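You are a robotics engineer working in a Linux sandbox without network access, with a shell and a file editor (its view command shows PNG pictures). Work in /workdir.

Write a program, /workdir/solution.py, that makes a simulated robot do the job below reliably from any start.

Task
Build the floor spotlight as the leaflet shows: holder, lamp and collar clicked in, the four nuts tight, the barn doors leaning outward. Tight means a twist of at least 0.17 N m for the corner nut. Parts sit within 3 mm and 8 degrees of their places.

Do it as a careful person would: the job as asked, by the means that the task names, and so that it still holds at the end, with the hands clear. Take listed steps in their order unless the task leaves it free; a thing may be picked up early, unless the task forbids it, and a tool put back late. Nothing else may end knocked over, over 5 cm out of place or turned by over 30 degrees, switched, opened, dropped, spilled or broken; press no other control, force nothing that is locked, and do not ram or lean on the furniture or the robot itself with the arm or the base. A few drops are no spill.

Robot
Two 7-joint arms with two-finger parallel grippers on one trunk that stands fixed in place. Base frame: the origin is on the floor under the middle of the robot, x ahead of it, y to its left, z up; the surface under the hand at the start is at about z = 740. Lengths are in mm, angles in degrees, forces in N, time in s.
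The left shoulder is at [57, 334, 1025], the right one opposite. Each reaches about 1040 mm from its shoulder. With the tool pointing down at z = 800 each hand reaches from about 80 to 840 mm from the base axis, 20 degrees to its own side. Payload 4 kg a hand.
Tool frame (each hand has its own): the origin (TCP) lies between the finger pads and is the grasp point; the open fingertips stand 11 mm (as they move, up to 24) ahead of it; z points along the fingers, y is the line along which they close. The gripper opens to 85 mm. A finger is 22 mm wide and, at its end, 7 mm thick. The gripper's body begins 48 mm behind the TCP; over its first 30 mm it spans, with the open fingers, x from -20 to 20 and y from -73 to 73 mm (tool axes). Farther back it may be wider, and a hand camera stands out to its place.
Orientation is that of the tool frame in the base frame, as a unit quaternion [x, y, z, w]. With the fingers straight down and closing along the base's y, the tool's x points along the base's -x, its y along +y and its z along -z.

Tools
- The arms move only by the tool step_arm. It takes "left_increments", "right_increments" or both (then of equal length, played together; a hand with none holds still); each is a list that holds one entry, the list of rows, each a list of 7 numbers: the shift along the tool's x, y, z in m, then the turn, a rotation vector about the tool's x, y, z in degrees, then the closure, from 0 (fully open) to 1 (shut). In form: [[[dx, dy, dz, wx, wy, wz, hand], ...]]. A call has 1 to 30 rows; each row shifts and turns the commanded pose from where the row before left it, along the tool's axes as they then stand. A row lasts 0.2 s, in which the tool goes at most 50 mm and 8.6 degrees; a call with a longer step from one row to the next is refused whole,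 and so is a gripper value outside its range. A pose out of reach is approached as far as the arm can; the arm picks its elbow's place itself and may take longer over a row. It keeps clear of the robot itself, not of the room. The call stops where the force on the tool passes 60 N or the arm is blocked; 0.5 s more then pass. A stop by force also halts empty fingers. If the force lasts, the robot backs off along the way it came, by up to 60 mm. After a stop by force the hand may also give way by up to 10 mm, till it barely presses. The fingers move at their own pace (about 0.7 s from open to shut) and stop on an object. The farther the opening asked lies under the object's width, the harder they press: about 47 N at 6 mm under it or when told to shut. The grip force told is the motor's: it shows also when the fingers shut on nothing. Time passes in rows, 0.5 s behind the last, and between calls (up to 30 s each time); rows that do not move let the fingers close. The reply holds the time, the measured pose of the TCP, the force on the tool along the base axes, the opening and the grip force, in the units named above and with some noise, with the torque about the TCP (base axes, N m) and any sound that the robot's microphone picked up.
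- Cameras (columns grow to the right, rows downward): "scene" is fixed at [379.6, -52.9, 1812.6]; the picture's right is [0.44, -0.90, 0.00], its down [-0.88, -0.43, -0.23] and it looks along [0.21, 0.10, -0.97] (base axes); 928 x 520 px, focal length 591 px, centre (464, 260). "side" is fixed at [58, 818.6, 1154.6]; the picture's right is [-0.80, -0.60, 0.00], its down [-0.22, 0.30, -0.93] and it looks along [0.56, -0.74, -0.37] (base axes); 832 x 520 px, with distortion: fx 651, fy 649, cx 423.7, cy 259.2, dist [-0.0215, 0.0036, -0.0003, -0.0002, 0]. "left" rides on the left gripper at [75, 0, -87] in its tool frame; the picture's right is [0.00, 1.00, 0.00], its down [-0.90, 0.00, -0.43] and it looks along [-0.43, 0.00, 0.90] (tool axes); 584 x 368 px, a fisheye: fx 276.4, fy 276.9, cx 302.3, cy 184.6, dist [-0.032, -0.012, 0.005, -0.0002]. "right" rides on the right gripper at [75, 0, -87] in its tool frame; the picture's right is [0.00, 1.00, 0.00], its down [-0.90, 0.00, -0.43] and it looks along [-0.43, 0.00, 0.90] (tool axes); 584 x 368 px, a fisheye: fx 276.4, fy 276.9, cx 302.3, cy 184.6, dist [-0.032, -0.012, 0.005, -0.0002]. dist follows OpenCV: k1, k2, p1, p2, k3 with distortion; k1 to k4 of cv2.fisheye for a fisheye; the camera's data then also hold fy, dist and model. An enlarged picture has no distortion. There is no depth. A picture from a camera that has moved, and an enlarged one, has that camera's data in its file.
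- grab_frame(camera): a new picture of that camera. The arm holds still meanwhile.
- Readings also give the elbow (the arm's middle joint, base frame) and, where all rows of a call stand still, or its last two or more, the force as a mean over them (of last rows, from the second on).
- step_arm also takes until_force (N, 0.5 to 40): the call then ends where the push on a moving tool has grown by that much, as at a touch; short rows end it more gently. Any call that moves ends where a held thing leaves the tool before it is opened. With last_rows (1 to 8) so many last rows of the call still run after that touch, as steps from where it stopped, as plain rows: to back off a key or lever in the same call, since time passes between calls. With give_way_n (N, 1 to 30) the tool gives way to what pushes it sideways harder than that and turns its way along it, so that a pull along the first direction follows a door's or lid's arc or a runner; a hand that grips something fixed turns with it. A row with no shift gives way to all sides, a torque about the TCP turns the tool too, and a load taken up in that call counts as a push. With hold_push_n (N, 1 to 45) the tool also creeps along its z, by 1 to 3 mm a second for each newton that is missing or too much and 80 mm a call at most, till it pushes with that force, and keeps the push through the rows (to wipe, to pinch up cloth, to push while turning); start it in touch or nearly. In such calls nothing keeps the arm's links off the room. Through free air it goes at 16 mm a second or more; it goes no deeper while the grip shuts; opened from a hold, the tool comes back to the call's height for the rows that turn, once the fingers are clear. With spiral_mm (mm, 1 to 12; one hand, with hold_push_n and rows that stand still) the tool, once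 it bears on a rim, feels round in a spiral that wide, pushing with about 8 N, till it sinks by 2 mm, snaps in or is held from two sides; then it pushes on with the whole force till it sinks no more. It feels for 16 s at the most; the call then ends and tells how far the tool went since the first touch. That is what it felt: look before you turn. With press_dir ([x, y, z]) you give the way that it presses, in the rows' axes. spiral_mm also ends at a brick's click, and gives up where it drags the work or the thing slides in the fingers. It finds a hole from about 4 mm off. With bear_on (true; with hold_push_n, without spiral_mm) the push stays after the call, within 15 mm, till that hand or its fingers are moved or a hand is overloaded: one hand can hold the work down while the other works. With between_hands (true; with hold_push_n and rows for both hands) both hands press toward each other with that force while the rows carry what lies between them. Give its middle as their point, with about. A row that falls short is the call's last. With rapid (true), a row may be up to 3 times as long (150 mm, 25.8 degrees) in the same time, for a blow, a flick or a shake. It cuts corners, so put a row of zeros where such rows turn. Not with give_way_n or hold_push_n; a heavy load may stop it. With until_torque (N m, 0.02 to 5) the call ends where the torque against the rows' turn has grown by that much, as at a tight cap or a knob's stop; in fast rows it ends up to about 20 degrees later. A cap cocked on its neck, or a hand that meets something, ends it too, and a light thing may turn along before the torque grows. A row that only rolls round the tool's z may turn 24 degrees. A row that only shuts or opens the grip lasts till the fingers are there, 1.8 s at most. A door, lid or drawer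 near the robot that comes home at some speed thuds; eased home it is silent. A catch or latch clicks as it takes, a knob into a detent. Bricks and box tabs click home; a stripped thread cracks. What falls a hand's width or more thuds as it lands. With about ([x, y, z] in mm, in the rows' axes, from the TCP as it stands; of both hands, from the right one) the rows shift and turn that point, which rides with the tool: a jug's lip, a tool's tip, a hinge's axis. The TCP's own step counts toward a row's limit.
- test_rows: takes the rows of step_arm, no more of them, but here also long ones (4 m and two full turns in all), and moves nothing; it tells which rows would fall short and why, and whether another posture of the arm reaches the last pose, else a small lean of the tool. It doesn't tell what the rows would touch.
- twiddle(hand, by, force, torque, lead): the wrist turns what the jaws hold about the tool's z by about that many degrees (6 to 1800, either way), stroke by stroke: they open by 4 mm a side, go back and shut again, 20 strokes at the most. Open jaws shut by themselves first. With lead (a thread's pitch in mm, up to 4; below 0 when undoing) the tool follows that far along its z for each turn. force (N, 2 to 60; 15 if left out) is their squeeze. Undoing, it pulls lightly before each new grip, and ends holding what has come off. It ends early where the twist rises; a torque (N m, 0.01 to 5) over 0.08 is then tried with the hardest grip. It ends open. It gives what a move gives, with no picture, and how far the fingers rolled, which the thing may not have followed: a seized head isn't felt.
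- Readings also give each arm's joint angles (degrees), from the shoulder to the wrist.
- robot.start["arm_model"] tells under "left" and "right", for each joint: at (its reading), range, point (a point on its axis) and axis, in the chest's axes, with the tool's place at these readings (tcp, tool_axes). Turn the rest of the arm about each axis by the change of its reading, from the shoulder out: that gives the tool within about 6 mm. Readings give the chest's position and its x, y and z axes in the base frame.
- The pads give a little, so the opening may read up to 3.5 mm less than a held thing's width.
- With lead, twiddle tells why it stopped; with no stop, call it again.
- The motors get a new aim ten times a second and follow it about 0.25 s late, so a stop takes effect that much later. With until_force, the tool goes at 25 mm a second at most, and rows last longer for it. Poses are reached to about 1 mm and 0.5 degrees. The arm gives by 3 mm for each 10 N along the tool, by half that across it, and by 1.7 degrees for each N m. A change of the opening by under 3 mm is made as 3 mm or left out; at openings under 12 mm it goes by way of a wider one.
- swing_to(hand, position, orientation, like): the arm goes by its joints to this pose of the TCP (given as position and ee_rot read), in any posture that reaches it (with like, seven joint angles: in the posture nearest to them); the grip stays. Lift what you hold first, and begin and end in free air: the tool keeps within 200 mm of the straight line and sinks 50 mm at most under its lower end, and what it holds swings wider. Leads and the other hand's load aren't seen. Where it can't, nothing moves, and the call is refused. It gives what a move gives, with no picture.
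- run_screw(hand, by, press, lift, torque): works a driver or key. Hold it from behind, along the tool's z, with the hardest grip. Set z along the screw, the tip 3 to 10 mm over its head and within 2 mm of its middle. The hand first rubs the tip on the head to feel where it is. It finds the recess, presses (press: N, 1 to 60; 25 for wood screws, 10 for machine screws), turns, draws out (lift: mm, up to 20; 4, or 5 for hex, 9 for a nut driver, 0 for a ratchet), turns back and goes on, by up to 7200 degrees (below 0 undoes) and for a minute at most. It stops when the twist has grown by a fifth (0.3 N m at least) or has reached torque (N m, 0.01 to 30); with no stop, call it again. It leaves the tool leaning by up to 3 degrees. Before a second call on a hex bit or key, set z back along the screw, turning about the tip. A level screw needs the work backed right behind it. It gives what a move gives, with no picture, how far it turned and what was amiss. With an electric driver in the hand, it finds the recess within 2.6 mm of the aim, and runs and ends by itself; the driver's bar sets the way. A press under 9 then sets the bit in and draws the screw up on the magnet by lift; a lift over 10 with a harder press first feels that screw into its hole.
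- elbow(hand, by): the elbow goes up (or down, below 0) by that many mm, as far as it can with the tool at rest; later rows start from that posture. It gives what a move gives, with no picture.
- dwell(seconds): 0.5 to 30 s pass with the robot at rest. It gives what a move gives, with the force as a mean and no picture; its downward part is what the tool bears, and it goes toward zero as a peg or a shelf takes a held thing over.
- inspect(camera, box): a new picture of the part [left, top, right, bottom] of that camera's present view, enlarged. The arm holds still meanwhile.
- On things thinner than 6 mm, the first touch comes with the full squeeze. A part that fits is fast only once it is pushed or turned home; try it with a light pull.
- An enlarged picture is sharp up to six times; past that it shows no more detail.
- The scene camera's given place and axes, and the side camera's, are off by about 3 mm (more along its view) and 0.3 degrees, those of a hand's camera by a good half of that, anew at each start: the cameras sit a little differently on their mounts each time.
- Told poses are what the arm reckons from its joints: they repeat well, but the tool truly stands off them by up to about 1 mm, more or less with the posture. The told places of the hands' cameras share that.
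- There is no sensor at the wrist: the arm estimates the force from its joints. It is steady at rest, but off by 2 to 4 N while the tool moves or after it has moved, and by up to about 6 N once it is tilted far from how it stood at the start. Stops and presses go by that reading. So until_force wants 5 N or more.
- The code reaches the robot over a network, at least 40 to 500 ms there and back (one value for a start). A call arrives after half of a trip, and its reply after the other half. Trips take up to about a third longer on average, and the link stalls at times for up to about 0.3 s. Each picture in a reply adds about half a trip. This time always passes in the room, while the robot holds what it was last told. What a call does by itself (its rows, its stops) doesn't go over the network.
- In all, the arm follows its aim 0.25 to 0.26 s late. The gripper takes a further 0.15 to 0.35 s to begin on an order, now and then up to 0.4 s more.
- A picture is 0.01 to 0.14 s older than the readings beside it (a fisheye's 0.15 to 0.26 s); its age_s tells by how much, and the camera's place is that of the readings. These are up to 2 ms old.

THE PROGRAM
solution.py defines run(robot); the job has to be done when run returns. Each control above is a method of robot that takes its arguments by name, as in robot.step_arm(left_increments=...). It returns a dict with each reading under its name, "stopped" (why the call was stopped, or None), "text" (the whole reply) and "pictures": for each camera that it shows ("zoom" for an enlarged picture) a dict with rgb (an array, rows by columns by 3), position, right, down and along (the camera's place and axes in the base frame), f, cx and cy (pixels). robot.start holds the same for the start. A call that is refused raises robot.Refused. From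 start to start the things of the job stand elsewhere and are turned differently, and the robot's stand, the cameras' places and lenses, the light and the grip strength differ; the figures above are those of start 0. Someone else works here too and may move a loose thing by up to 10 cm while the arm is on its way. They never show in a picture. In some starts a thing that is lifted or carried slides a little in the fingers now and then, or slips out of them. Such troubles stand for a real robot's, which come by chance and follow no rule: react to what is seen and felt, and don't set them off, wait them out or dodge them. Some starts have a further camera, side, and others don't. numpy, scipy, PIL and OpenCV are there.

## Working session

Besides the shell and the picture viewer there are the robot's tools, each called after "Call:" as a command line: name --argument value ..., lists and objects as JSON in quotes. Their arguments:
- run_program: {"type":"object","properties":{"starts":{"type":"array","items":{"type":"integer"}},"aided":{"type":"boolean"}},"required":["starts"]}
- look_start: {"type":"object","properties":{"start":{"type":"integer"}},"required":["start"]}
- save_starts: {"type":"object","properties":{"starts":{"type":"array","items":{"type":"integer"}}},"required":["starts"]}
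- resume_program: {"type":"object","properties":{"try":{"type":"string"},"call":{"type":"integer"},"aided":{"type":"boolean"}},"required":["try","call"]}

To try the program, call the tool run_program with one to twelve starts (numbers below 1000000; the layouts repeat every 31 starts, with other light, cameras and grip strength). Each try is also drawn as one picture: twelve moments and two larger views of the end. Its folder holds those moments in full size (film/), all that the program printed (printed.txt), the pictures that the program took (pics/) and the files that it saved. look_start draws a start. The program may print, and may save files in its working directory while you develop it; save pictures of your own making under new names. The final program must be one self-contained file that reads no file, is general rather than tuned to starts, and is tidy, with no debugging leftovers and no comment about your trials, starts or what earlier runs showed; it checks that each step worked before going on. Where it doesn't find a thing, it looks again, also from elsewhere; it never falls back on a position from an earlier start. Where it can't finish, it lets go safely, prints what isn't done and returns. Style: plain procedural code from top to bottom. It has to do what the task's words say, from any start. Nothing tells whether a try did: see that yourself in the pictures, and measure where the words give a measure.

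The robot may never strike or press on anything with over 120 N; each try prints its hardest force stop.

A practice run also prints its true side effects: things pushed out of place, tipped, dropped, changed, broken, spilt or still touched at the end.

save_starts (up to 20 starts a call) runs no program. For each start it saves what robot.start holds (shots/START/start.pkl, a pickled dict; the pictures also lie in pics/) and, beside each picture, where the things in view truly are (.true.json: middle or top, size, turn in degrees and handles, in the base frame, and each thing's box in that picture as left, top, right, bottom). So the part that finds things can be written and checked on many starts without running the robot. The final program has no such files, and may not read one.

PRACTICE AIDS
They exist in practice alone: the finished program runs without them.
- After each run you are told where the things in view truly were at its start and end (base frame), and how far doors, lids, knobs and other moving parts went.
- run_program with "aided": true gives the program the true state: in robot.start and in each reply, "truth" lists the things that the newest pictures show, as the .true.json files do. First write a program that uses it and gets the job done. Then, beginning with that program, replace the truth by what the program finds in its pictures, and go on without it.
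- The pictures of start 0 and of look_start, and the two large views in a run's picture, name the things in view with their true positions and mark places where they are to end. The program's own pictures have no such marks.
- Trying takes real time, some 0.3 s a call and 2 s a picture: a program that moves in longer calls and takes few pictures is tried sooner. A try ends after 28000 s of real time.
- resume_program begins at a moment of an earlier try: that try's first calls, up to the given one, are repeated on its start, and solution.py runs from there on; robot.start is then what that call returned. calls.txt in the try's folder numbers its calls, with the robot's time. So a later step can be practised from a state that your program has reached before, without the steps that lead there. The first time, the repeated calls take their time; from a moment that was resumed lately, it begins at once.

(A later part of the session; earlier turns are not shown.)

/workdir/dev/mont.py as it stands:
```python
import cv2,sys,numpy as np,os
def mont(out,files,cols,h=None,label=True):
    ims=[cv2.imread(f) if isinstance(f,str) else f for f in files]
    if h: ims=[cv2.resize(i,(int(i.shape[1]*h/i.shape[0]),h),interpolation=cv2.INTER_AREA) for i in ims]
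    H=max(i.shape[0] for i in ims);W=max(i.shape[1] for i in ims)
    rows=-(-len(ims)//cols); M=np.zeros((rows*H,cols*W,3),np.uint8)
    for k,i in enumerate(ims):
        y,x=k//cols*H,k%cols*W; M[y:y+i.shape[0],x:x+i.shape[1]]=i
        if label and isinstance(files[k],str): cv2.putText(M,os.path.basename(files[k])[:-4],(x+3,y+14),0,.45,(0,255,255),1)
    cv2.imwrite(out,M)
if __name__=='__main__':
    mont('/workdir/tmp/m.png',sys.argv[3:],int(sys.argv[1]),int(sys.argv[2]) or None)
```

```bash
cd /workdir; cat dev/p7_move.py; sed -n 1,300p dev/p8_job.py
```

```text
# ---------------------------------------------------------------- moving through free air

class Trouble(Exception):
    """An action did not go as planned."""


def held_by(hand):
    return state["hold"] if state["hold"] and state["hold"]["hand"] == hand else None


def arm_points(hand):
    """Points on a hand and its forearm."""
    forearm = np.linspace(carry(tool(hand), -WRIST_TO_TCP * Z), reading(hand, "elbow"), 8)
    return np.vstack([carry(tool(hand), hand_points(hand_boxes(0, 85), 4)), *(forearm + 55 * way for way in (X, Y, Z, -X, -Y, -Z))])


def raised(hand, pose, height):
    """The pose lifted to the height, and drawn toward the shoulder as far as the reach demands."""
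    inward = unit((state["shoulder"][hand] - pose[:3, 3]) * (1, 1, 0))
    poses = np.array([shift(*(inward * pull + Z * max(0, height - pose[2, 3]))) @ pose for pull in range(0, 200, 15)])
    reached = np.isfinite(strain(hand, poses))
    return poses[reached.argmax()] if reached.any() else None


def hazard(hand, path, points):
    """By how much the hand and its load lack room along the path. They may have less near its ends."""
    width, hold = float(reading(hand, "grip_width")), held_by(hand)
    boxes = hand_boxes(width, width)
    if hold:
        load = carry(inv(hold["grip"]["frame"]), SHAPES[hold["thing"]["kind"]]["points"])
        load = np.vstack([load, load * (1, -1, 1)])
        boxes = np.vstack([boxes, np.float32([(load.min(0), load.max(0))])])
    corners, tall = hand_points(boxes, 2), points[points[:, 2] > TABLE + 60]
    gaps = np.array([min(room(pose, boxes, points), carry(pose, corners)[:, 2].min() - TABLE - 25, arm_room(hand, pose, tall)) for pose in path])
    gone = np.cumsum([0] + [46 * rows_between(a, b) for a, b in zip(path, path[1:])])
    wanted = np.minimum(20, np.minimum(gaps[0] - 1 + gone / 5, gaps[-1] - 1 + (gone[-1] - gone) / 5))
    return float((np.clip(wanted - gaps, 0, None) ** 2).sum())


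def ways_between(hand, start, goal):
    """Ever higher ways from the start to the goal."""
    if rows_between(start, goal) < 4:
        yield straight(start, goal, 25)
    for height in range(int(min(start[2, 3], goal[2, 3])), 1150, 30):
        for back in (0, 80):
            first, last = (raised(hand, pose @ shift(z=-back), height) for pose in (start, goal))
            if first is not None and last is not None:
                yield straight(start, first, 30) + [first] + arc(hand, first, last) + [last] + straight(last, goal, 30)
    yield arc(hand, start, goal)


def travel(hand, goal):
    """Takes the hand to the goal by the lowest way that is clear of the things and of the other arm."""
    start, without = state["aim"][hand], [state["hold"]["thing"]] if held_by(hand) else []
    points = np.float32(np.vstack([obstacles(start[:3, 3], without), obstacles(goal[:3, 3], without), arm_points(other_than(hand))]))
    least, best = np.inf, None
    for path in ways_between(hand, start, goal):
        lack = hazard(hand, [start] + path, points)
        if lack < least - 4:
            least, best = lack, path
        if least < 4:
            break
    if follow(hand, best)["stopped"]:
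        raise Trouble("the arm was stopped on its way")
    if rows_between(tool(hand), goal, 15) > 1:
        swing(hand, goal)
    if rows_between(tool(hand), goal, 2) > 1:
        line(hand, goal)
    carry_along()


def carry_along():
    if state["hold"]:
        state["hold"]["thing"]["pose"] = tool(state["hold"]["hand"]) @ inv(state["hold"]["grip"]["frame"])


def park(hand):
    """Takes the arm out of the scene camera's view and out of the other arm's way."""
    pose = shift(197, 706 * SIDE[hand], 960) @ turn_z(180 + 70 * SIDE[hand]) @ DOWN
    if rows_between(tool(hand), pose) > 1:
        travel(hand, pose)
        call("elbow", hand=hand, by=200)
        state["aim"][hand] = tool(hand)


def viewpoint(hand, pose, back=100):
    """A pose from which the hand sees what it is to grip at the given one."""
    for distance in range(back, 20, -15):
        view = raised(hand, pose @ shift(z=-distance), TABLE + 95)
        if view is not None:
            return view
    return pose @ shift(z=-30)


def vantage(point, distance):
    """The hand that best sees the point from above, and two poses, side by side, from which to look."""
    points, options = obstacles(point), []
    for hand in HANDS:
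        outward = shift(*point) @ turn_z(heading(point - state["shoulder"][hand]))
        for lean in range(-10, 61, 10):
            for spin in (180, 135, 225):
                poses = np.array([outward @ turn_y(-lean) @ turn_x(roll) @ turn_z(spin) @ DOWN @ shift(z=-distance) for roll in (-14, 14)])
                crowded = any(room(pose, hand_boxes(0, 85), points) < 20 or arm_room(hand, pose, points) < 10 for pose in poses)
                options.append((strain(hand, poses).max() + abs(lean - 10) / 20 + abs(spin - 180) / 200 + 99 * crowded, hand, poses))
    return min(options, key=lambda option: option[0])[1:]


def relieve(hand):
    """Raises the hand till it no longer presses down."""
    for _ in range(4):
        if reading(hand, "ft_force")[2] > 4:
            line(hand, shift(z=0.6 * reading(hand, "ft_force")[2]) @ state["aim"][hand])


# ---------------------------------------------------------------- knowing where things are

def loose(kind):
    return [thing for thing in of_kind(kind) if "seat" not in thing]


def forget(thing):
    state["things"] = [other for other in state["things"] if other is not thing]
    state["last seen"] = np.append(centre_of(thing)[:2], TABLE)


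def survey():
    """Seeks what is missing in the scene camera's pictures."""
    for hand in HANDS:
        park(hand)
    pictures, known = scene_tiles(), len(state["things"])
    read_table(pictures, plan_view(pictures, (-50, -750), (1100, 1150), 1.5))
    for thing in state["things"][known:]:
        thing.update(survey=state["readings"]["time"], unsure=thing.get("unsure") or thing["kind"] in ("leaf", "lamp"))
    return pictures


def study(point, half):
    """Seeks what is missing within half (mm) of the point, with a hand's camera and from two sides."""
    hand, poses = vantage(point, 1.8 * half)
    park(other_than(hand))
    set_grip(hand, 85)
    pictures, views, known = [], [], len(state["things"])
    for pose in poses:
        travel(hand, pose)
        pictures.append(look(hand, point, half))
        views.append(plan_view(pictures[-1:], point[:2] - half, point[:2] + half, 1.0))
        views[-1]["image"][silhouette(*hand_solid(hand), views[-1])] = 0
    read_close_up(pictures, views)
    for thing in state["things"][known:]:
        thing["unsure"] = norm((centre_of(thing) - point)[:2]) > half - radius_of(SHAPES[thing["kind"]]) > 30


def make_sure(thing):
    """Finds a doubtful thing anew from nearby, or notes that it is none."""
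    count, place = len(of_kind(thing["kind"])), centre_of(thing)
    forget(thing)
    study(np.append(place[:2], TABLE + 10), 100)
    if len(of_kind(thing["kind"])) < count:
        state["refuted"].append((thing["kind"], thing["pose"][:3, 3]))
        raise Trouble("the %s is not where it was" % thing["kind"])


def seek():
    """Looks for missing parts: where one was last seen, then from above, then all over the table from nearby."""
    if missing() and "last seen" in state:
        study(state.pop("last seen"), 150)
    if missing():
        survey()
    low, high = state["table"].min(0), state["table"].max(0)
    spots = [(x, y) for x in np.arange(low[0] + 130, high[0], 200) for y in np.arange(low[1] + 130, high[1], 200)]
    for spot in sorted(spots, key=lambda spot: norm(np.subtract(spot, state["chassis"]["pose"][:2, 3]))):
        if missing() and cv2.pointPolygonTest(state["table"], spot, True) > -30:
            study(np.append(spot, TABLE), 150)
    if missing():
        state["refuted"] = []


def find_chassis():
    """Finds the chassis, and its front by the label. What is built on it goes along."""
    if "chassis" in state:
        move_chassis(shift(x=5000) @ state["chassis"]["pose"])
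        state["things"] = [thing for thing in state["things"] if thing is not state["chassis"]]
    for _ in range(3):
        pictures = survey()
        for chassis in of_kind("chassis"):
            chassis["pose"] = max((chassis["pose"] @ like for like in likes("chassis")),
                                  key=lambda pose: sum(lettering(picture, pose) for picture in pictures))
            if "chassis" in state:
                move_chassis(chassis["pose"])
            chassis["seat"], state["chassis"] = np.eye(4), chassis
            return
    raise Trouble("the chassis is not to be seen")


def enough(score):
    """Whether so many of a thing's edges show that it is there. Less will do each time a step has gone wrong."""
    return score > 0.38 * 0.9 ** state["troubles"]


def settle(thing, pose):
    """Sets a thing to its pose as seen from nearby. The scene camera's error, thus known, is taken off what it saw with it."""
    survey_time, error = thing.pop("survey", None), pose[:3, 3] - thing["pose"][:3, 3]
    for other in state["things"]:
        if other.get("survey", -1) == survey_time and angle_between(pose[2, :3], thing["pose"][2, :3]) < 1:
            other["pose"] = shift(*error[:2]) @ other["pose"]
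    thing["pose"] = pose


def play_of(thing):
    """How far off a thing's pose may be: little in height and tilt if it lies flat on the table."""
    flat = min(angle_between(thing["pose"][2, :3], lie[2, :3]) for lie in KINDS[thing["kind"]]["lies"]) < 3
    return (2, 2, 1, 0.3, 0.3, 3) if flat and thing["kind"] != "mount" else (2, 2, 2, 3, 3, 3)


def refine(hand, thing):
    """Looks at a thing and its neighbours from where the hand is, and corrects their poses."""
    half = radius_of(SHAPES[thing["kind"]]) + 45
    picture = look(hand, centre_of(thing), half)
    pose, score = locate(thing, picture, 14, play_of(thing))
    if not enough(score):
        forget(thing)
        raise Trouble("the %s is not where it was" % thing["kind"])
    settle(thing, pose)
    for other in state["things"]:
        if "survey" in other and "seat" not in other and other["kind"] != "leaflet" \
                and norm(centre_of(other) - centre_of(thing)) < half + radius_of(SHAPES[other["kind"]]) / 2:
            pose, score = locate(other, picture, 6, play_of(other), swivel=2)
            if score > 0.45:
                other["pose"] = pose
                del other["survey"]


def refine_assembly(hand, host):
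    """Looks at the chassis from where the hand is, and corrects its pose and that of the part that guides the next."""
    chassis = state["chassis"]
    picture = look(hand, carry(chassis["pose"], Z * 80), 105)
    pose, score = locate(chassis, picture, 14, (2, 2, 0.7, 0.15, 0.15, 2), swivel=3)
    if not enough(score):
        find_chassis()
        raise Trouble("the chassis is not where it was")
    move_chassis(pose)
    chassis.pop("survey", None)
    if host != "chassis":
        part = of_kind(host)[0]
        part["pose"] = locate(part, picture, 0, (0.7, 0.7, 0.3, 0.2, 0.2, 1))[0]


def seat_of(step):
    host = of_kind(step["host"])[0]
    return host["pose"] @ inv(host["seat"]) @ step["seat"]


# ---------------------------------------------------------------- taking and passing on

def slide_axes(hand):
    """The ways in which a part can slide in the fingers, and the axis about which it can turn there."""
    return tool(hand)[:3, (2, 0, 1)]


def gripped(hand, grip):
    return max(0.9, grip["width"] - 5) < reading(hand, "grip_width") < grip["width"] + 3


def check_hold():
    """Makes sure that the part is still in the hand, and measures how it sits there."""
    hold = state["hold"]
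    hand, thing, grip = hold["hand"], hold["thing"], hold["grip"]
    carry_along()
    if not gripped(hand, grip):
        raise Trouble("the %s has slipped" % thing["kind"])
    picture = look(hand, centre_of(thing), radius_of(SHAPES[thing["kind"]]) + 12)
    edge_on, firm = grip["width"] < 3.5 and "panel" in thing["kind"], grip["cost"] < 1.5
    play = (1, 0.4, 0.25, 0.7, 0.7, 0.3) if edge_on else (1, 1, 0.25, 0.7, 0.7, 3) if firm else (1.5, 1.5, 1, 4, 2, 4)
    sights = [locate(thing, picture, 5, play, slide_axes(hand), 0 if edge_on else 9)]
    for twist in () if sights[0][1] > (0.5 if firm else 0.65) else (0,) if firm else (0, 10, -10):
        thing["pose"] = tool(hand) @ turn_z(twist) @ inv(grip["frame"])
        pose, score = locate(thing, picture, 15, np.maximum(play, (2, 2, 0, 0, 0, 5)), slide_axes(hand), 35)
        sights.append((pose, score - (0.15 if firm else 0.05)))
    thing["pose"], score = max(sights, key=lambda sight: sight[1])
    hold["grip"] = {**grip, "frame": inv(thing["pose"]) @ tool(hand)}
    if not edge_on and not enough(score + 0.08):
        put_aside()
        raise Trouble("the %s sits badly in the hand" % thing["kind"])


def close_on(hand, thing, grip):
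    """Goes in from a little way off and grips the thing. For a shallow grip the fingertips ride on the table."""
    goal = thing["pose"] @ grip["frame"]
    if over_table(goal, grip) < 1.2:
        goal = shift(z=-0.6 - over_table(goal, grip)) @ goal
    line(hand, goal, 5, until_force=8)
    if norm(tool(hand)[:3, 3] - goal[:3, 3]) < 3:
        set_grip(hand, 0)
        if gripped(hand, grip):
            frame = inv(thing["pose"]) @ tool(hand)
            frame = frame @ shift(y=carry(inv(frame), grip["frame"][:3, 3])[1])
            return {"hand": hand, "thing": thing, "grip": {**grip, "frame": frame}, "origin": thing["pose"]}
    open_and_leave(hand, grip)
    thing.update(views=[], unsure=True)
    grip["cost"] += 2
    raise Trouble("the %s could not be gripped" % thing["kind"])


def open_and_leave(hand, grip, back=35):
    set_grip(hand, opening_for(grip["width"]))
    line(hand, state["aim"][hand] @ shift(z=-back), 12)


def lift_for(thing):
    """How far a part has to rise to be free of what holds it."""
    place = carry(inv(state["chassis"]["pose"]) @ thing["pose"], SHAPES[thing["kind"]]["points"])
    return max(40, 140 - place[:, 2].min()) if np.abs(place[:, :2].mean(0)).max() < 56 else 40


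def pick_up(thing, way):
    hand, grip, thing["pose"] = way["hand"], way["grip"], way["pose"]
    set_grip(hand, opening_for(grip["width"]))
    travel(hand, thing["pose"] @ grip["frame"] @ shift(z=-30))
    picture = look(hand, centre_of(thing), radius_of(SHAPES[thing["kind"]]) + 15)
    pose, score = locate(thing, picture, 3, (0.7, 0.7, 0.4, 0.4, 0.4, 1), swivel=0)
    if not enough(score + 0.05):
        forget(thing)
        raise Trouble("the %s is not where it was" % thing["kind"])
    thing["pose"], lift = pose, lift_for(thing)
    line(hand, pose @ grip["frame"] @ shift(z=-24))
    state["hold"] = close_on(hand, thing, grip)
    line(hand, shift(z=lift) @ state["aim"][hand], 10)
    check_hold()


def pass_over(plan):
    hold, grip = state["hold"], plan["taken"]
    giver, taker, thing = hold["hand"], other_than(hold["hand"]), hold["thing"]
    travel(giver, plan["meeting"] @ hold["grip"]["frame"])
    check_hold()
    set_grip(taker, 60)
    travel(taker, thing["pose"] @ grip["frame"] @ shift(z=-80))
    picture = look(taker, centre_of(thing), radius_of(SHAPES[thing["kind"]]) + 15)
    thing["pose"] = locate(thing, picture, 5, (1.5, 1.5, 1.5, 1, 1, 3), slide_axes(giver))[0]
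    set_grip(taker, opening_for(grip["width"]))
    line(taker, thing["pose"] @ grip["frame"] @ shift(z=-28), 20)
    state["hold"] = {**close_on(taker, thing, grip), "origin": hold["origin"]}
    thing["handover"] = thing.get("handover", 0) + 1
    open_and_leave(giver, hold["grip"], 80)
    park(giver)
    check_hold()


def lower_and_let_go(goal):
    """Lowers the part in the hand till it bears on something, and leaves it there."""
    hold = state["hold"]
    line(hold["hand"], goal, 5, until_force=6)
    carry_along()
    hold["thing"].update(views=[], unsure=hold["thing"]["kind"] in ("leaf", "lamp"))
    state["hold"] = None
    open_and_leave(hold["hand"], hold["grip"])


def set_down(way):
    hold = state["hold"]
    hand, thing = hold["hand"], hold["thing"]
    travel(hand, shift(z=40) @ way["pose"] @ hold["grip"]["frame"])
    lower_and_let_go(shift(z=-2 * SHY) @ way["pose"] @ hold["grip"]["frame"])
    thing.update(pose=shift(z=-SHY) @ way["pose"], relay=thing.get("relay", 0) + 1)


def put_aside():
    """Sets the part in the hand down: where it was taken from, else on a free place."""
    hold = state["hold"]
    thing, kind = hold["thing"], hold["thing"]["kind"]
    spots = [spot for spot, _ in free_spots(kind, [thing])[:200:5]]
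    options = [[shift(*spot) @ resting(kind, turn_z(yaw) @ placed(lie, (0, 0, 0))) for lie in lies for yaw in range(0, 360, 30)]
               for lies in (KINDS[kind]["lies"], [thing["pose"]]) for spot in spots]
    for poses in [[hold["origin"]]] + options:
        for way in ways_to_hold(kind, shift(z=SHY) @ poses, [hold["grip"]], [thing], 40, [hold["hand"]]):
            return set_down(way)
    lower_and_let_go(shift(z=TABLE - tool(hold["hand"])[2, 3]) @ state["aim"][hold["hand"]])


# ---------------------------------------------------------------- seating a part

def rise_for(step):
    """How far above its seat a part is clear of all that is built."""
    return max(step["entry"] + 12, 145 - step["seat"][2, 3])


def ways_to_seat(step, grips, without, hands=HANDS):
    poses = shift(z=step["proud"]) @ seat_of(step) @ likes(step["kind"])
    return ways_to_hold(step["kind"], poses, grips, without, rise_for(step) - step["proud"], hands)


def push(hand, poses, force, **options):
    return follow(hand, poses, hold_push_n=force, press_dir=(-tool(hand)[2, :3]).tolist(), **options)


def put_home(step, way):
    """Lowers the part in the hand into its seat, feeling for the way in if it must, and lets go."""
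    hold = state["hold"]
    hand, thing, like = hold["hand"], hold["thing"], inv(shift(z=step["proud"]) @ seat_of(step)) @ way["pose"]
    hover = shift(z=rise_for(step)) @ seat_of(step) @ like @ hold["grip"]["frame"]
    aside = raised(hand, shift(*unit(hover[:3, 0] * (1, 1, 0)) * -65) @ hover, 0) if step["kind"] in ("mount", "collar") else None
    travel(hand, hover if aside is None else aside)
    refine_assembly(hand, step["host"])
    check_hold()
    seat = seat_of(step) @ like
    goal = shift(z=step["proud"]) @ seat @ hold["grip"]["frame"]
    if not ways_to_hold(step["kind"], [shift(z=step["proud"]) @ seat], [hold["grip"]], [thing], 0, [hand]):
        raise Trouble("the %s sits badly in the hand" % step["kind"])
    depth = step["entry"] - step["proud"]
    hover = shift(z=rise_for(step) - step["proud"]) @ goal
    line(hand, hover)
    for above in (9, 5, 2.5):
```

```bash
cd /workdir; sed -n 300,560p dev/p8_job.py; cat dev/harness.py; cat dev/build.sh dev/lg.sh dev/ov.sh; cat tmp/x_a.py
```

```text
    for above in (9, 5, 2.5):
        line(hand, shift(z=depth + above) @ goal, 15)
    line(hand, shift(z=-4) @ goal, 4, until_force=8)
    if gripped(hand, hold["grip"]) and tool(hand)[2, 3] - goal[2, 3] > 1.5:
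        push(hand, [state["aim"][hand]] * 8, 12, spiral_mm=2.5)
        relieve(hand)
    carry_along()
    short = tool(hand)[2, 3] - goal[2, 3]
    if gripped(hand, hold["grip"]) and short > max(2.5, depth / 2):
        line(hand, shift(z=hover[2, 3] - tool(hand)[2, 3]) @ state["aim"][hand], 10)
        raise Trouble("the %s will not go in" % step["kind"])
    state["hold"] = None
    open_and_leave(hand, hold["grip"])
    check_seat(hand, step, thing, like, short < 2)


def check_seat(hand, step, thing, like, felt_home):
    """Looks whether the part lies in its seat. If so, it is from now on one with the chassis."""
    seat, middle = seat_of(step) @ like, middle_of(SHAPES[step["kind"]])
    picture = look(hand, centre_of(thing), radius_of(SHAPES[step["kind"]]) + 15)
    sights = []
    for thing["pose"] in (thing["pose"], shift(z=step["proud"]) @ seat):
        sights.append(locate(thing, picture, 0, (1, 1, 1.5, 1.5, 1.5, 1.5)))
    thing["pose"], score = max(sights, key=lambda sight: sight[1])
    off = carry(thing["pose"], middle) - carry(seat, middle)
    looks_home = norm(off[:2]) < 2.5 and -2.5 < off[2] < step["proud"] + 2.2 and angle_between(thing["pose"][:3, 2], seat[:3, 2]) < 6.5
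    if not (looks_home if enough(score) else felt_home and "panel" in step["kind"]):
        thing.update(views=[], unsure=False)
        raise Trouble("the %s is not in its seat" % step["kind"])
    thing.update(pose=thing["pose"] if step["kind"] == "leaf" else seat, seat=step["seat"] @ like)
    step["part"] = thing


def click_in(step):
    """Pushes the seated part straight down with the fingertips, ever harder, till it clicks."""
    part, (top, width) = step["part"], step["push"]
    grips = [{"frame": shift(z=top + step["proud"]) @ DOWN @ turn_y(lean) @ shift(z=-tip_of(width)), "width": width, "cost": abs(lean) / 3}
             for lean in (0, 3, -3, 6, -6, 10, -10)]
    ways = ways_to_hold(step["kind"], part["pose"] @ likes(step["kind"]), grips, [part], 20)
    if not ways:
        raise Trouble("the %s cannot be pushed" % step["kind"])
    way = min(ways, key=lambda way: way["cost"] + way["grip"]["cost"] + norm(centre_of(part) - state["shoulder"][way["hand"]]) / 25)
    hand, frame = way["hand"], inv(part["pose"]) @ way["pose"] @ way["grip"]["frame"]
    park(other_than(hand))
    set_grip(hand, width)
    travel(hand, shift(z=20) @ part["pose"] @ frame)
    refine_assembly(hand, step["kind"])
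    goal = part["pose"] @ frame
    for above in (12, 7, 4):
        line(hand, shift(z=above) @ goal)
    line(hand, shift(z=-8) @ goal, 3, until_force=6)
    lean = np.zeros(3)
    for force in np.repeat((12, 18, 24, 30, 35, 40, 45), 2):
        drift = (goal - tool(hand))[:3, 3] * (1, 1, 0)
        lean += drift
        if push(hand, between(state["aim"][hand], shift(*drift) @ state["aim"][hand], 6), float(force))["stopped"]:
            lean[:] = 0
            break
        if state["clicks"] >= step["clicks"]:
            break
    line(hand, shift(*(Z * 0.75 * reading(hand, "ft_force")[2] - lean)) @ state["aim"][hand], 6)
    relieve(hand)
    line(hand, shift(z=25) @ state["aim"][hand], 10)
    if state["clicks"] < step["clicks"]:
        raise Trouble("the %s has not clicked" % step["kind"])


def stroke_for(nut, leans=(0, 10, -10, 20, -20, 30, -30)):
    """The hand that can best turn the nut clockwise, and its poses on the way, relative to the nut."""
    points, boxes, best = obstacles(centre_of(nut), [nut]), hand_boxes(22.4, 29), (np.inf,)
    for lean in leans:
        frames = np.array([turn_z(-yaw) @ shift(z=6.5) @ DOWN @ turn_y(lean) @ shift(z=-tip_of(22.4)) for yaw in range(0, 360, 8)])
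        tools = nut["pose"] @ frames
        clear = np.array([room(pose, boxes, points) > 0.5 for pose in tools])
        for hand in HANDS:
            runs = ndimage.label(np.tile(clear & (strain(hand, shift(z=8) @ tools) < 1.2), 2))[0]
            run = np.flatnonzero(runs == np.bincount(runs, minlength=2)[1:].argmax() + 1)[:37] % len(frames)
            cost = 30 / max(len(run), 1) + abs(lean) / 20 + norm(centre_of(nut) - state["shoulder"][hand]) / 1000
            if len(run) > 7 and cost < best[0]:
                best = cost, hand, frames[run], 1 if lean else 3
    if best[0] == np.inf:
        raise Trouble("the nut cannot be turned")
    return best[1:]


def twist_along(hand, poses):
    """Grips the nut and turns it in short steps. Returns the greatest twist (N m) that it held against them."""
    call("dwell", seconds=1.5)
    rest = reading(hand, "torque")[2]
    set_grip(hand, 0)
    return max(follow(hand, [pose])[hand + "_torque"][2] - rest for pose in poses)


def tighten(nut):
    """Screws the nut down, stroke by stroke, till it lies on the mount and holds a twist well over the one asked for."""
    hand, frames, pace = stroke_for(nut)
    park(other_than(hand))
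    set_grip(hand, 29)
    travel(hand, nut["pose"] @ frames[0] @ shift(z=-30))
    refine_assembly(hand, "chassis")
    poses, turned, twist = list(nut["pose"] @ frames), 0, 0.0
    line(hand, poses[0] @ shift(z=-20))
    line(hand, poses[0], 4, until_force=8)
    if rows_between(tool(hand), poses[0], 4) > 1:
        line(hand, poses[0] @ shift(z=-30), 12)
        raise Trouble("the fingers do not get round the nut")
    while turned < 4000:
        if nut.get("turned", 0) > 360 * 6:
            twist = twist_along(hand, poses[1:7])
            if twist > TIGHT + 0.08:
                break
            reply = follow(hand, poses[6::pace])
        else:
            set_grip(hand, 0)
            reply = follow(hand, poses[::pace])
        if reply["stopped"] or not gripped(hand, {"width": 22.4}):
            break
        stroke = 8 * pace * (len(poses[::pace]) - 1)
        turned, nut["turned"] = turned + stroke, nut.get("turned", 0) + stroke
        set_grip(hand, 29)
        follow(hand, poses[::pace][::-1])
    open_and_leave(hand, {"width": 21}, 25)
    pose, score = locate(nut, look(hand, centre_of(nut), 30), 0, (0.5, 0.5, 3, 0.5, 0.5, 1))
    if twist <= TIGHT + 0.08 or not enough(score) or pose[2, 3] > nut["pose"][2, 3] + 2:
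        raise Trouble("the nut is not tight")


# ---------------------------------------------------------------- the job

def plan_for(step):
    """The best part for the step, and the way to get it to its seat."""
    kind, hold, best = step["kind"], state["hold"], ({"cost": np.inf}, None)
    direct = ways_to_seat(step, [hold["grip"]], [hold["thing"]], [hold["hand"]]) if hold else []
    if direct:
        return {"cost": 0, "last": direct[0]}, hold["thing"]
    for thing in [hold["thing"]] if hold else loose(kind):
        if hold:
            firsts = [{"hand": hold["hand"], "grip": hold["grip"], "cost": 0, "index": -1}]
        else:
            firsts = ways_to_hold(kind, thing["pose"] @ likes(kind), grips_of(kind), [thing], lift_for(thing))
        plan = route(thing, firsts, ways_to_seat(step, grips_of(kind), [thing]))
        plan["cost"] -= 3 * bool(thing.get("views"))
        if plan["cost"] < best[0]["cost"]:
            best = plan, thing
    return best


def fetch(step):
    """Does the next action that brings a part nearer to the step's seat."""
    for thing in loose(step["kind"]):
        if thing.get("unsure") and not state["hold"]:
            return make_sure(thing)
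    plan, thing = plan_for(step)
    if thing is None:
        if state["hold"]:
            put_aside()
        for thing in loose(step["kind"]):
            thing["unsure"] = True
        vary_grips(step["kind"])
        raise Trouble("there is no way to take a %s to its seat" % step["kind"])
    if not state["hold"]:
        way, views = plan["first"], thing.setdefault("views", [])
        hand, goal = way["hand"], way["pose"] @ way["grip"]["frame"]
        park(other_than(hand))
        if len(views) > 2 or any(hand == other and norm(turn_vector(inv(view) @ goal)) < 35 for other, view in views):
            pick_up(thing, way)
        else:
            set_grip(hand, 70)
            travel(hand, viewpoint(hand, goal))
            refine(hand, thing)
            views.append((hand, goal))
    elif "last" in plan:
        park(other_than(state["hold"]["hand"]))
        put_home(step, plan["last"])
    elif "down" in plan:
        set_down(plan["down"])
    else:
        pass_over(plan)


def recover():
    """Eases the hands after trouble, and finds again what has gone astray."""
    for hand in HANDS:
        relieve(hand)
    hold = state["hold"]
    if hold and not gripped(hold["hand"], hold["grip"]):
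        carry_along()
        if reading(hold["hand"], "grip_width") > 0.9:
            put_aside()
        state["hold"] = None
        forget(hold["thing"])
    if not state["hold"]:
        seek()


def advance(step):
    """Does the next action that the step calls for."""
    if "part" not in step:
        fetch(step)
    elif state["clicks"] < step["clicks"]:
        click_in(step)
    else:
        if step["kind"] == "nut":
            tighten(step["part"])
        step["done"] = True


def begin(robot):
    pictures = robot.start["pictures"]
    state.update(robot=robot, readings=dict(robot.start), things=[], refuted=[], grips={}, hold=None, clicks=0, troubles=0,
                 correction=dict.fromkeys(HANDS, np.eye(4)), closure=dict.fromkeys(HANDS, 0.0))
    state["steps"] = [{**step, "clicks": sum(bool(other["push"]) for other in STEPS[:index + 1]) * bool(step["push"]), "done": False}
                      for index, step in enumerate(STEPS)]
    state["shoulder"] = {hand: np.array(robot.start["chest position"]) + (60, 330 * SIDE[hand], 0) for hand in HANDS}
    state["aim"] = {hand: tool(hand) for hand in HANDS}
    state["lenses"] = {"scene": pictures["scene"], **{hand: {**pictures[hand], "mount": inv(tool(hand)) @ camera_pose(pictures[hand])} for hand in HANDS}}
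    state["meeting spots"] = [np.array([x, y, 980.0]) for x in (430, 520) for y in (-80, 80)]
    for hand in HANDS:
        calibrate(hand)
    find_chassis()
    seek()


def build():
    """Takes the steps in their order, each till it is done or has gone wrong too often."""
    for step in state["steps"]:
        state["troubles"], troubled = 0, False
        for _ in range(40):
            try:
                if troubled:
                    recover()
                troubled = False
                if not step["done"]:
                    advance(step)
            except (Trouble, state["robot"].Refused) as trouble:
                print("%s: %s" % (step["kind"], trouble))
                state["troubles"], troubled = state["troubles"] + 1, True
                if state["troubles"] > 8:
                    break
        if not step["done"]:
            return


def run(robot):
    try:
        begin(robot)
        build()
        if state["hold"]:
            put_aside()
        for hand in HANDS:
            park(hand)
    except (Trouble, robot.Refused) as trouble:
        print(trouble)
    left = [step["kind"] for step in state["steps"] if not step["done"]]
    print("Not done: " + ", ".join(left) if left else "The spotlight is built.")


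# ======== development harness
import pickle, time, os, traceback, re
np.set_printoptions(precision=2, suppress=True, linewidth=220)
H = {"calls": 0, "t0": time.time(), "n": 0}
LOG = open("log.txt", "a", buffering=1)
def say(*a): print(*a, file=LOG)
def f3(v): return "[" + " ".join("%.1f" % x for x in np.ravel(v)) + "]"
_call = call
def call(control, **a):
    try: r = _call(control, **a)
    except state["robot"].Refused as e:
        say("  !! REFUSED", control, e); H["refused"] = H.get("refused", 0) + 1
        if H["refused"] > 2: raise KeyboardInterrupt
        raise
    H["calls"] += 1
    if r.get("truth"): H["truth"] = r["truth"]
    special = {k: v for k, v in a.items() if not k.endswith("increments") and k not in ("box", "press_dir")}
    if control == "step_arm": h = "left" if "left_increments" in a else "right"
    else: h = a.get("hand")
    if control in ("twiddle", "swing_to") or control == "step_arm" and (special or r["stopped"]) or re.search("heard", r["text"]):
        text = " | ".join(l for l in r["text"].split("\n") if l.strip() and not re.match(r"(time|left_|right_|chest|truth|\w+ joints allow)", l))[:600]
        say("   #%d t%.0f" % (H["calls"], r["time"]), control, special, *( (f3(r[h + "_position"]), "F", f3(r[h + "_ft_force"]), "w", r[h + "_grip_width"]) if h else ()), text)
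    return r
def overlay(thing, pose, picture, blockers, name):
    im = np.clip(picture["image"][..., ::-1] / 255, 0, 1) ** 0.7 * 255; im = np.ascontiguousarray(im.astype(np.uint8)); sh = SHAPES[thing["kind"]]
    for u in project(picture, carry(pose, sh["points"][visible_edges(sh, pose, picture, blockers, 500)])): cv2.circle(im, (int(u[0] * 16), int(u[1] * 16)), 10, (0, 0, 255), -1, cv2.LINE_AA, 4)
    cv2.imwrite(name, im, [1, 85])
_locate = locate
def locate(thing, picture, reach, play, *a, **k):
    t0 = time.time(); pose, score = _locate(thing, picture, reach, play, *a, **k); H["n"] += 1
    m = middle_of(SHAPES[thing["kind"]]); name = "o%04d_%03d.jpg" % (H["calls"], H["n"])
    say("   locate", thing["kind"], "%.2f" % score, "at", f3(carry(pose, m)), "moved", f3(carry(pose, m) - centre_of(thing)), f3(turn_vector(pose @ inv(thing["pose"]))), name, "%.1fs" % (time.time() - t0))
    near = [x for x in H.get("truth", []) if thing["kind"].split()[-1] in x["name"] and "centre" in x]
    if near and thing["kind"] != "chassis":
        x = min(near, key=lambda x: norm(x["centre"] - carry(pose, m))); say("        truth off", f3(x["centre"] - carry(pose, m)), "tilt", x.get("tilt"), "mine %.0f" % angle_between(pose[:3, 2], Z), "yaw", x.get("yaw"), "mine %.0f" % heading(pose[:3, 0]))
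    overlay(thing, pose, picture, blockers_of(thing), name)
    return pose, score
def describe(way):
    t = way["pose"] @ way["grip"]["frame"] if "pose" in way else np.eye(4)
    return "%s lean%.0f w%.0f gap%.0f gc%.1f" % (way["hand"], angle_between(t[:3, 2], -Z), way["grip"]["width"], way.get("gap", 0), way["grip"]["cost"])
_plan_for = plan_for
def plan_for(*a, **k):
    t0 = time.time(); plan, thing = _plan_for(*a, **k)
    say("  plan %.1f" % plan["cost"], *[key + ":" + describe(plan[key]) for key in ("first", "last", "down") if key in plan], "taken w%.0f" % plan["taken"]["width"] if "taken" in plan else "", "%.1fs" % (time.time() - t0))
    return plan, thing
_hazard = hazard
def hazard(*a):
    H.setdefault("haz", []).append(_hazard(*a)); return H["haz"][-1]
_travel = travel
def travel(hand, goal, *a, **k):
    H["haz"] = []; t0 = state["readings"]["time"]; _travel(hand, goal, *a, **k); t = tool(hand)
    say("   travel", hand, f3(goal[:3, 3]), "ways", len(H["haz"]), "lack %.0f" % min(H["haz"]), "err", f3(t[:3, 3] - goal[:3, 3]), f3(turn_vector(t @ inv(goal))), "q3 %.0f" % reading(hand, "joint angles")[2], "%.0fs" % (state["readings"]["time"] - t0))
_set_grip = set_grip
def set_grip(hand, width):
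    w = _set_grip(hand, width)
    if width == 0: say("   shut", hand, w, "F", f3(reading(hand, "ft_force")))
    return w
_line = line
def line(hand, pose, *a, **k):
    r = _line(hand, pose, *a, **k); t = tool(hand)
    say("     line", hand, "err", f3(t[:3, 3] - pose[:3, 3]), f3(turn_vector(t @ inv(pose)))); return r
def traced(name):
    f = globals()[name]
    def g(*a, **k):
        say("  >", name, "#%d t%.0f real%.0f" % (H["calls"], state.get("readings", {}).get("time", 0), time.time() - H["t0"]))
        try: return f(*a, **k)
        except Trouble as e: say("  !!", name, e); raise
    globals()[name] = g
for name in TRACED:
    if name in globals(): traced(name)
_advance = advance
def advance(step, *a, **k):
    pickle.dump({k: v for k, v in state.items() if k not in ("robot", "grips")}, open("ck%04d.pkl" % H["calls"], "wb"))
    n = [s is step for s in state["steps"]].index(True); say("STEP", n, step["kind"], "#%d" % H["calls"])
    if STOP is not None and n >= STOP or state["troubles"] > globals().get("MOST", 9) or time.time() - H["t0"] > globals().get("LIMIT", 9e9): raise KeyboardInterrupt
    return _advance(step, *a, **k)
_begin = begin
def begin(robot):
    if RESUME:
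        state.update(pickle.load(open(RESUME, "rb")), robot=robot, grips={}); H["calls"] = int(RESUME[-8:-4])
        state["readings"].update(robot.start)
        if "steps" not in state:
            for t in state["things"]:
                if "seat" not in t: t["survey"] = 1
            state.update(clicks=2, troubles=0, steps=[{**step, "clicks": sum(bool(o["push"]) for o in STEPS[:i + 1]) * bool(step["push"]), "done": i < 9} for i, step in enumerate(STEPS)])
        for mine, step in zip(state["steps"], STEPS): mine.update(step)
    else: _begin(robot)
    only = globals().get("ONLY", {}).get(int(os.getcwd().split("start")[-1]))
    if only:
        for i, s in enumerate(state["steps"]):
            s["done"] = s["done"] or i not in only
            if s["push"]: s["clicks"] = state["clicks"] + sum(bool(o["push"]) and not o["done"] for o in state["steps"][:i + 1])
_run = run
def run(robot):
    try: _run(robot)
    except KeyboardInterrupt: pass
    except Exception: traceback.print_exc(file=LOG); print(traceback.format_exc()[-500:])
    print("calls", H["calls"], "sim %.0f" % state["readings"]["time"], "real %.0f" % (time.time() - H["t0"]), "cpu %.0f" % time.process_time(), "steps", sum(s["done"] for s in state["steps"]))
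#!/bin/bash
# usage: build.sh final | build.sh dev [STOP] [RESUME.pkl] [extra.py]
cd /workdir
cat dev/p[1-9]_*.py > solution.py
if [ "$1" = dev ]; then
  echo "STOP=${2:-None}; RESUME='${3:+/workdir/$3}'; TRACED='survey pick_up pass_over set_down put_home refine tighten study make_sure recover nudge click_in put_aside find_chassis check_seat'.split()" >> solution.py
  cat dev/harness.py >> solution.py
  [ -n "$4" ] && cat $4 >> solution.py
fi
python3 -c "import ast;ast.parse(open('/workdir/solution.py').read())" && wc -l solution.py
#!/bin/bash
# lg.sh run from-call to-call [width]: log excerpt without line records
awk -v a=$2 -v b=$3 '{ if (match($0,/#[0-9]+/)) n=substr($0,RSTART+1,RLENGTH-1)+0; if (n>=a && n<=b) print }' /workdir/runs/$1/log.txt | grep -v "${5:-^     line}" | sed -e 's/  */ /g' -e "s/'//g" | cut -c1-${4:-190}
#!/bin/bash
# ov.sh rundir cols height numbers...
d=$1; c=$2; h=$3; shift 3; f=""
for n in "$@"; do f="$f $(ls /workdir/runs/$d/o*_$(printf %03d $n).jpg)"; done
python3 /workdir/dev/mont.py $c $h $f
TOP=[8,13,14,15,16,17,18,19]; LV=[8,14,16,17,18,19]
ONLY={5:[8,9,10,11,12],0:TOP,2:TOP,9:LV,19:LV,24:LV,10:LV,8:[0,1,2,3],7:[0,1,2,3,4,5],3:[0,1,2,3],16:[0,1,2,3,4,5],21:[4,5,6,7,8,9]}
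MOST=3; LIMIT=2100
```

View /workdir/start0/pics/000_side.png

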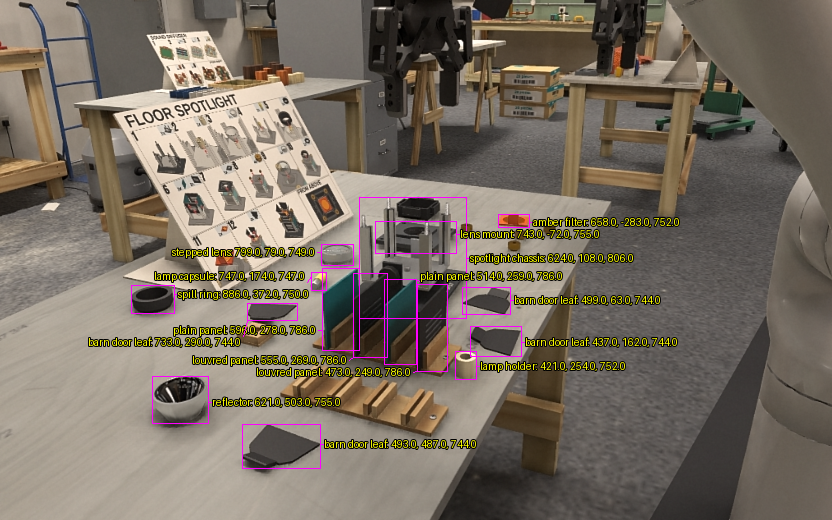

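```bash
cd /workdir; ls runs | tail -30; dev/lg.sh 025_start10 0 140 230 | head -120
```

```text
016_start0
017_start0
018_start0
019_start0
020_start0
021_start0
022_start0
023_start0
024_start10
024_start16
024_start17
024_start20
024_start23
024_start27
024_start3
024_start5
024_start8
024_start9
025_start0
025_start10
025_start16
025_start19
025_start2
025_start21
025_start24
025_start3
025_start5
025_start7
025_start8
025_start9
 > find_chassis #12 t13 real15
 > survey #12 t13 real15
 travel left [197.0 706.0 960.0] ways 1 lack 0 err [-0.5 0.0 -0.3] [-0.3 0.1 0.2] q3 18 9s
 travel right [197.0 -706.0 960.0] ways 1 lack 0 err [0.7 0.6 0.3] [-0.1 -0.1 0.1] q3 44 8s
STEP 8 mount #27
 plan 1.7 first:right lean7 w58 gap25 gc0.5 last:right lean8 w58 gap24 gc0.5 0.1s
 travel right [728.8 -70.4 872.3] ways 1 lack 0 err [0.6 -1.3 0.3] [0.2 0.1 -0.2] q3 3 7s
 > refine #30 t53 real60
 locate mount 0.74 at [744.2 -64.8 754.2] moved [2.6 -1.8 4.0] [1.8 3.6 -0.5] o0032_001.jpg 0.2s
 truth off [0.8 0.8 -0.2] tilt 5 mine 5 yaw 29.0 mine 29
 locate nut 0.00 at [712.6 -180.4 747.0] moved [0.0 0.0 0.0] [0.0 0.0 0.0] o0032_002.jpg 0.0s
STEP 8 mount #32
 plan -1.3 first:right lean14 w58 gap25 gc0.6 last:right lean17 w58 gap22 gc0.6 0.0s
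 > pick_up #32 t54 real62
 travel right [738.1 -71.7 807.2] ways 1 lack 0 err [0.3 0.2 0.3] [-0.1 0.2 -0.1] q3 2 2s
 locate mount 0.73 at [744.4 -64.7 754.3] moved [0.2 0.1 0.1] [0.2 0.1 -0.1] o0036_003.jpg 0.0s
 truth off [0.6 0.7 -0.3] tilt 5 mine 5 yaw 29.0 mine 29
 #38 t63 step_arm {until_force: 8} [743.4 -67.0 778.1] F [-0.3 -0.7 0.0] w 66.4 
 shut right 58.0 F [-0.3 -0.9 0.4]
 locate mount 0.81 at [744.0 -64.9 793.8] moved [-0.2 0.2 -0.5] [0.0 0.2 -0.0] o0042_004.jpg 0.1s
 truth off [-0.0 0.9 0.2] tilt 5 mine 5 yaw 29.0 mine 29
STEP 8 mount #42
 plan 0.0 last:right lean17 w58 gap22 gc0.6 0.0s
 > put_home #42 t68 real80
 #43 t71 step_arm {} [729.0 -80.9 895.0] F [-0.5 -1.6 -0.8] w 4.8 stopped in row 4 (right hand): the held thing left the tool; the commanded pose is now the measured one
 !! put_home the arm was stopped on its way
 > recover #43 t71 real83
 > put_aside #43 t71 real83
 > set_down #43 t71 real83
 travel right [743.4 -67.0 821.3] ways 1 lack 0 err [-0.5 0.4 -0.2] [0.0 0.1 -0.0] q3 1 2s
 #45 t76 step_arm {until_force: 6} [743.8 -66.3 781.1] F [-1.7 -2.8 4.7] w 0.0 
 > study #47 t80 real98
 travel right [678.4 -20.2 998.0] ways 1 lack 0 err [0.0 0.2 0.1] [0.2 0.1 -0.0] q3 14 4s
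 travel right [725.6 -142.0 998.0] ways 1 lack 0 err [-0.5 0.2 0.1] [-0.0 -0.0 0.1] q3 -1 3s
 > survey #54 t91 real127
 travel right [197.0 -706.0 960.0] ways 1 lack 0 err [0.1 -0.4 0.3] [-0.3 0.2 0.1] q3 31 18s
 > study #65 t110 real164
 travel left [681.7 140.8 998.0] ways 1 lack 0 err [-1.1 -0.8 0.0] [-0.0 -0.0 -0.0] q3 -14 6s
 travel left [631.3 20.3 998.0] ways 1 lack 0 err [-0.2 0.7 0.0] [-0.0 -0.0 0.0] q3 1 4s
 > study #72 t133 real192
 travel left [660.1 332.7 998.0] ways 1 lack 0 err [0.4 -0.2 0.5] [-0.0 0.1 0.0] q3 -10 3s
 travel left [646.4 202.8 998.0] ways 1 lack 0 err [0.5 -0.3 1.2] [0.1 -0.3 0.1] q3 4 3s
 > study #79 t150 real220
 travel left [493.6 142.5 998.0] ways 1 lack 0 err [0.6 0.2 -0.1] [-0.2 -0.0 -0.1] q3 -17 3s
 travel left [425.7 30.9 998.0] ways 1 lack 0 err [0.0 0.2 0.1] [0.0 -0.1 -0.0] q3 -11 3s
 > study #86 t166 real250
 travel left [463.4 334.4 998.0] ways 1 lack 0 err [0.3 0.4 0.0] [-0.0 0.1 -0.1] q3 -3 3s
 travel left [443.7 205.3 998.0] ways 1 lack 0 err [-0.1 0.5 -0.2] [-0.1 0.1 0.0] q3 -2 3s
 > study #93 t187 real287
 travel left [793.5 165.0 966.9] ways 1 lack 0 err [0.3 -0.3 -0.2] [0.2 0.1 -0.3] q3 -18 3s
 travel left [753.9 40.5 966.9] ways 1 lack 0 err [-0.7 -1.1 0.1] [-0.0 -0.1 0.1] q3 14 3s
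 > study #100 t210 real323
 travel left [814.4 335.2 986.2] ways 1 lack 0 err [0.2 0.3 -0.3] [0.1 0.2 0.1] q3 -8 3s
 travel left [804.0 205.0 986.2] ways 1 lack 0 err [-0.5 -0.3 -0.6] [-0.2 -0.1 -0.1] q3 11 3s
 > study #107 t226 real350
 travel left [197.0 706.0 960.0] ways 1 lack 0 err [0.3 0.1 1.3] [0.2 0.1 0.2] q3 25 12s
 travel right [636.1 -87.6 998.0] ways 1 lack 0 err [0.2 -0.8 -0.3] [0.1 0.0 -0.0] q3 7 7s
 travel right [673.9 -212.7 998.0] ways 1 lack 0 err [-0.2 0.7 0.4] [0.4 -0.2 -0.0] q3 -7 3s
 > study #117 t253 real396
 travel right [430.5 -95.5 998.0] ways 1 lack 0 err [0.3 -0.6 -0.2] [-0.1 0.3 0.2] q3 -0 3s
 travel right [483.2 -215.1 998.0] ways 1 lack 0 err [-0.1 -0.1 0.8] [0.1 0.0 -0.2] q3 0 3s
 > study #124 t274 real433
 travel right [197.0 -706.0 960.0] ways 1 lack 0 err [-0.3 -0.3 1.2] [-0.3 0.2 -0.0] q3 40 17s
 travel left [640.6 517.7 998.0] ways 1 lack 0 err [-0.1 -0.5 0.5] [-0.0 0.1 0.0] q3 0 4s
 travel left [667.3 389.8 998.0] ways 1 lack 0 err [-0.3 1.0 0.4] [0.1 -0.1 -0.1] q3 13 3s
 > study #133 t304 real477
 travel left [436.0 512.3 998.0] ways 1 lack 0 err [-0.3 -0.5 0.5] [-0.2 0.0 -0.1] q3 6 3s
 travel left [473.9 387.3 998.0] ways 1 lack 0 err [0.2 0.0 0.5] [0.3 -0.1 0.3] q3 11 2s
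 > study #140 t319 real506
 travel left [197.0 706.0 960.0] ways 1 lack 0 err [0.0 -0.8 -0.7] [-0.3 0.2 -0.1] q3 32 15s
 travel right [796.5 -93.4 986.2] ways 1 lack 0 err [0.3 -0.7 0.1] [0.2 -0.0 -0.1] q3 8 7s
 travel right [825.8 -220.8 986.2] ways 1 lack 0 err [0.5 1.2 0.9] [0.2 -0.4 0.3] q3 -11 3s
```

```bash
cd /workdir; ls runs/025_start10 | head -30; ls runs/025_start10/film; ls runs/025_start10/pics | head -40; sed -n 40,50p runs/025_start10/calls.txt | cut -c1-600; cat runs/025_start10/printed.txt | head
```

```text
calls.txt
ck0027.pkl
ck0032.pkl
ck0042.pkl
ck0211.pkl
ck0371.pkl
ck0532.pkl
ck0691.pkl
film
film.png
log.txt
o0032_001.jpg
o0032_002.jpg
o0036_003.jpg
o0042_004.jpg
pics
printed.txt
solution.py
00_0s.png
01_46s.png
02_82s.png
03_150s.png
04_239s.png
05_367s.png
06_582s.png
07_837s.png
08_1093s.png
09_1290s.png
10_1525s.png
11_1809s.png
000_left.json
000_left.png
000_right.json
000_right.png
000_scene.json
000_scene.png
000_side.json
000_side.png
003_zoom.json
003_zoom.png
007_zoom.json
007_zoom.png
010_zoom.json
010_zoom.png
014_zoom.json
014_zoom.png
023_zoom.json
023_zoom.png
024_zoom.json
024_zoom.png
025_zoom.json
025_zoom.png
027_zoom.json
027_zoom.png
028_zoom.json
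028_zoom.png
029_zoom.json
029_zoom.png
030_zoom.json
030_zoom.png
031_zoom.json
031_zoom.png
032_zoom.json
032_zoom.png
039_zoom.json
039_zoom.png
044_zoom.json
044_zoom.png
052_zoom.json
052_zoom.png
40 67.0 s step_arm
41 68.4 s dwell
42 68.8 s inspect
43 70.8 s step_arm
44 72.8 s step_arm
45 75.6 s step_arm
46 78.2 s step_arm
47 79.7 s step_arm
48 81.9 s step_arm
49 85.4 s step_arm
50 86.8 s dwell
mount: the arm was stopped on its way
mount: there is no way to take a mount to its seat
mount: there is no way to take a mount to its seat
mount: there is no way to take a mount to its seat
calls 691 sim 1809 real 2159 cpu 665 steps 14
```

```bash
cd /workdir; python3 dev/mont.py 3 420 runs/025_start10/o0042_004.jpg runs/025_start10/film/01_46s.png runs/025_start10/film/02_82s.png runs/025_start10/film/03_150s.png; ls runs/025_start10/pics | sed -n 41,60p
```

```text
063_zoom.json
063_zoom.png
067_zoom.json
067_zoom.png
071_zoom.json
071_zoom.png
072_zoom.json
072_zoom.png
073_zoom.json
073_zoom.png
074_zoom.json
074_zoom.png
075_zoom.json
075_zoom.png
076_zoom.json
076_zoom.png
077_zoom.json
077_zoom.png
078_zoom.json
078_zoom.png
```

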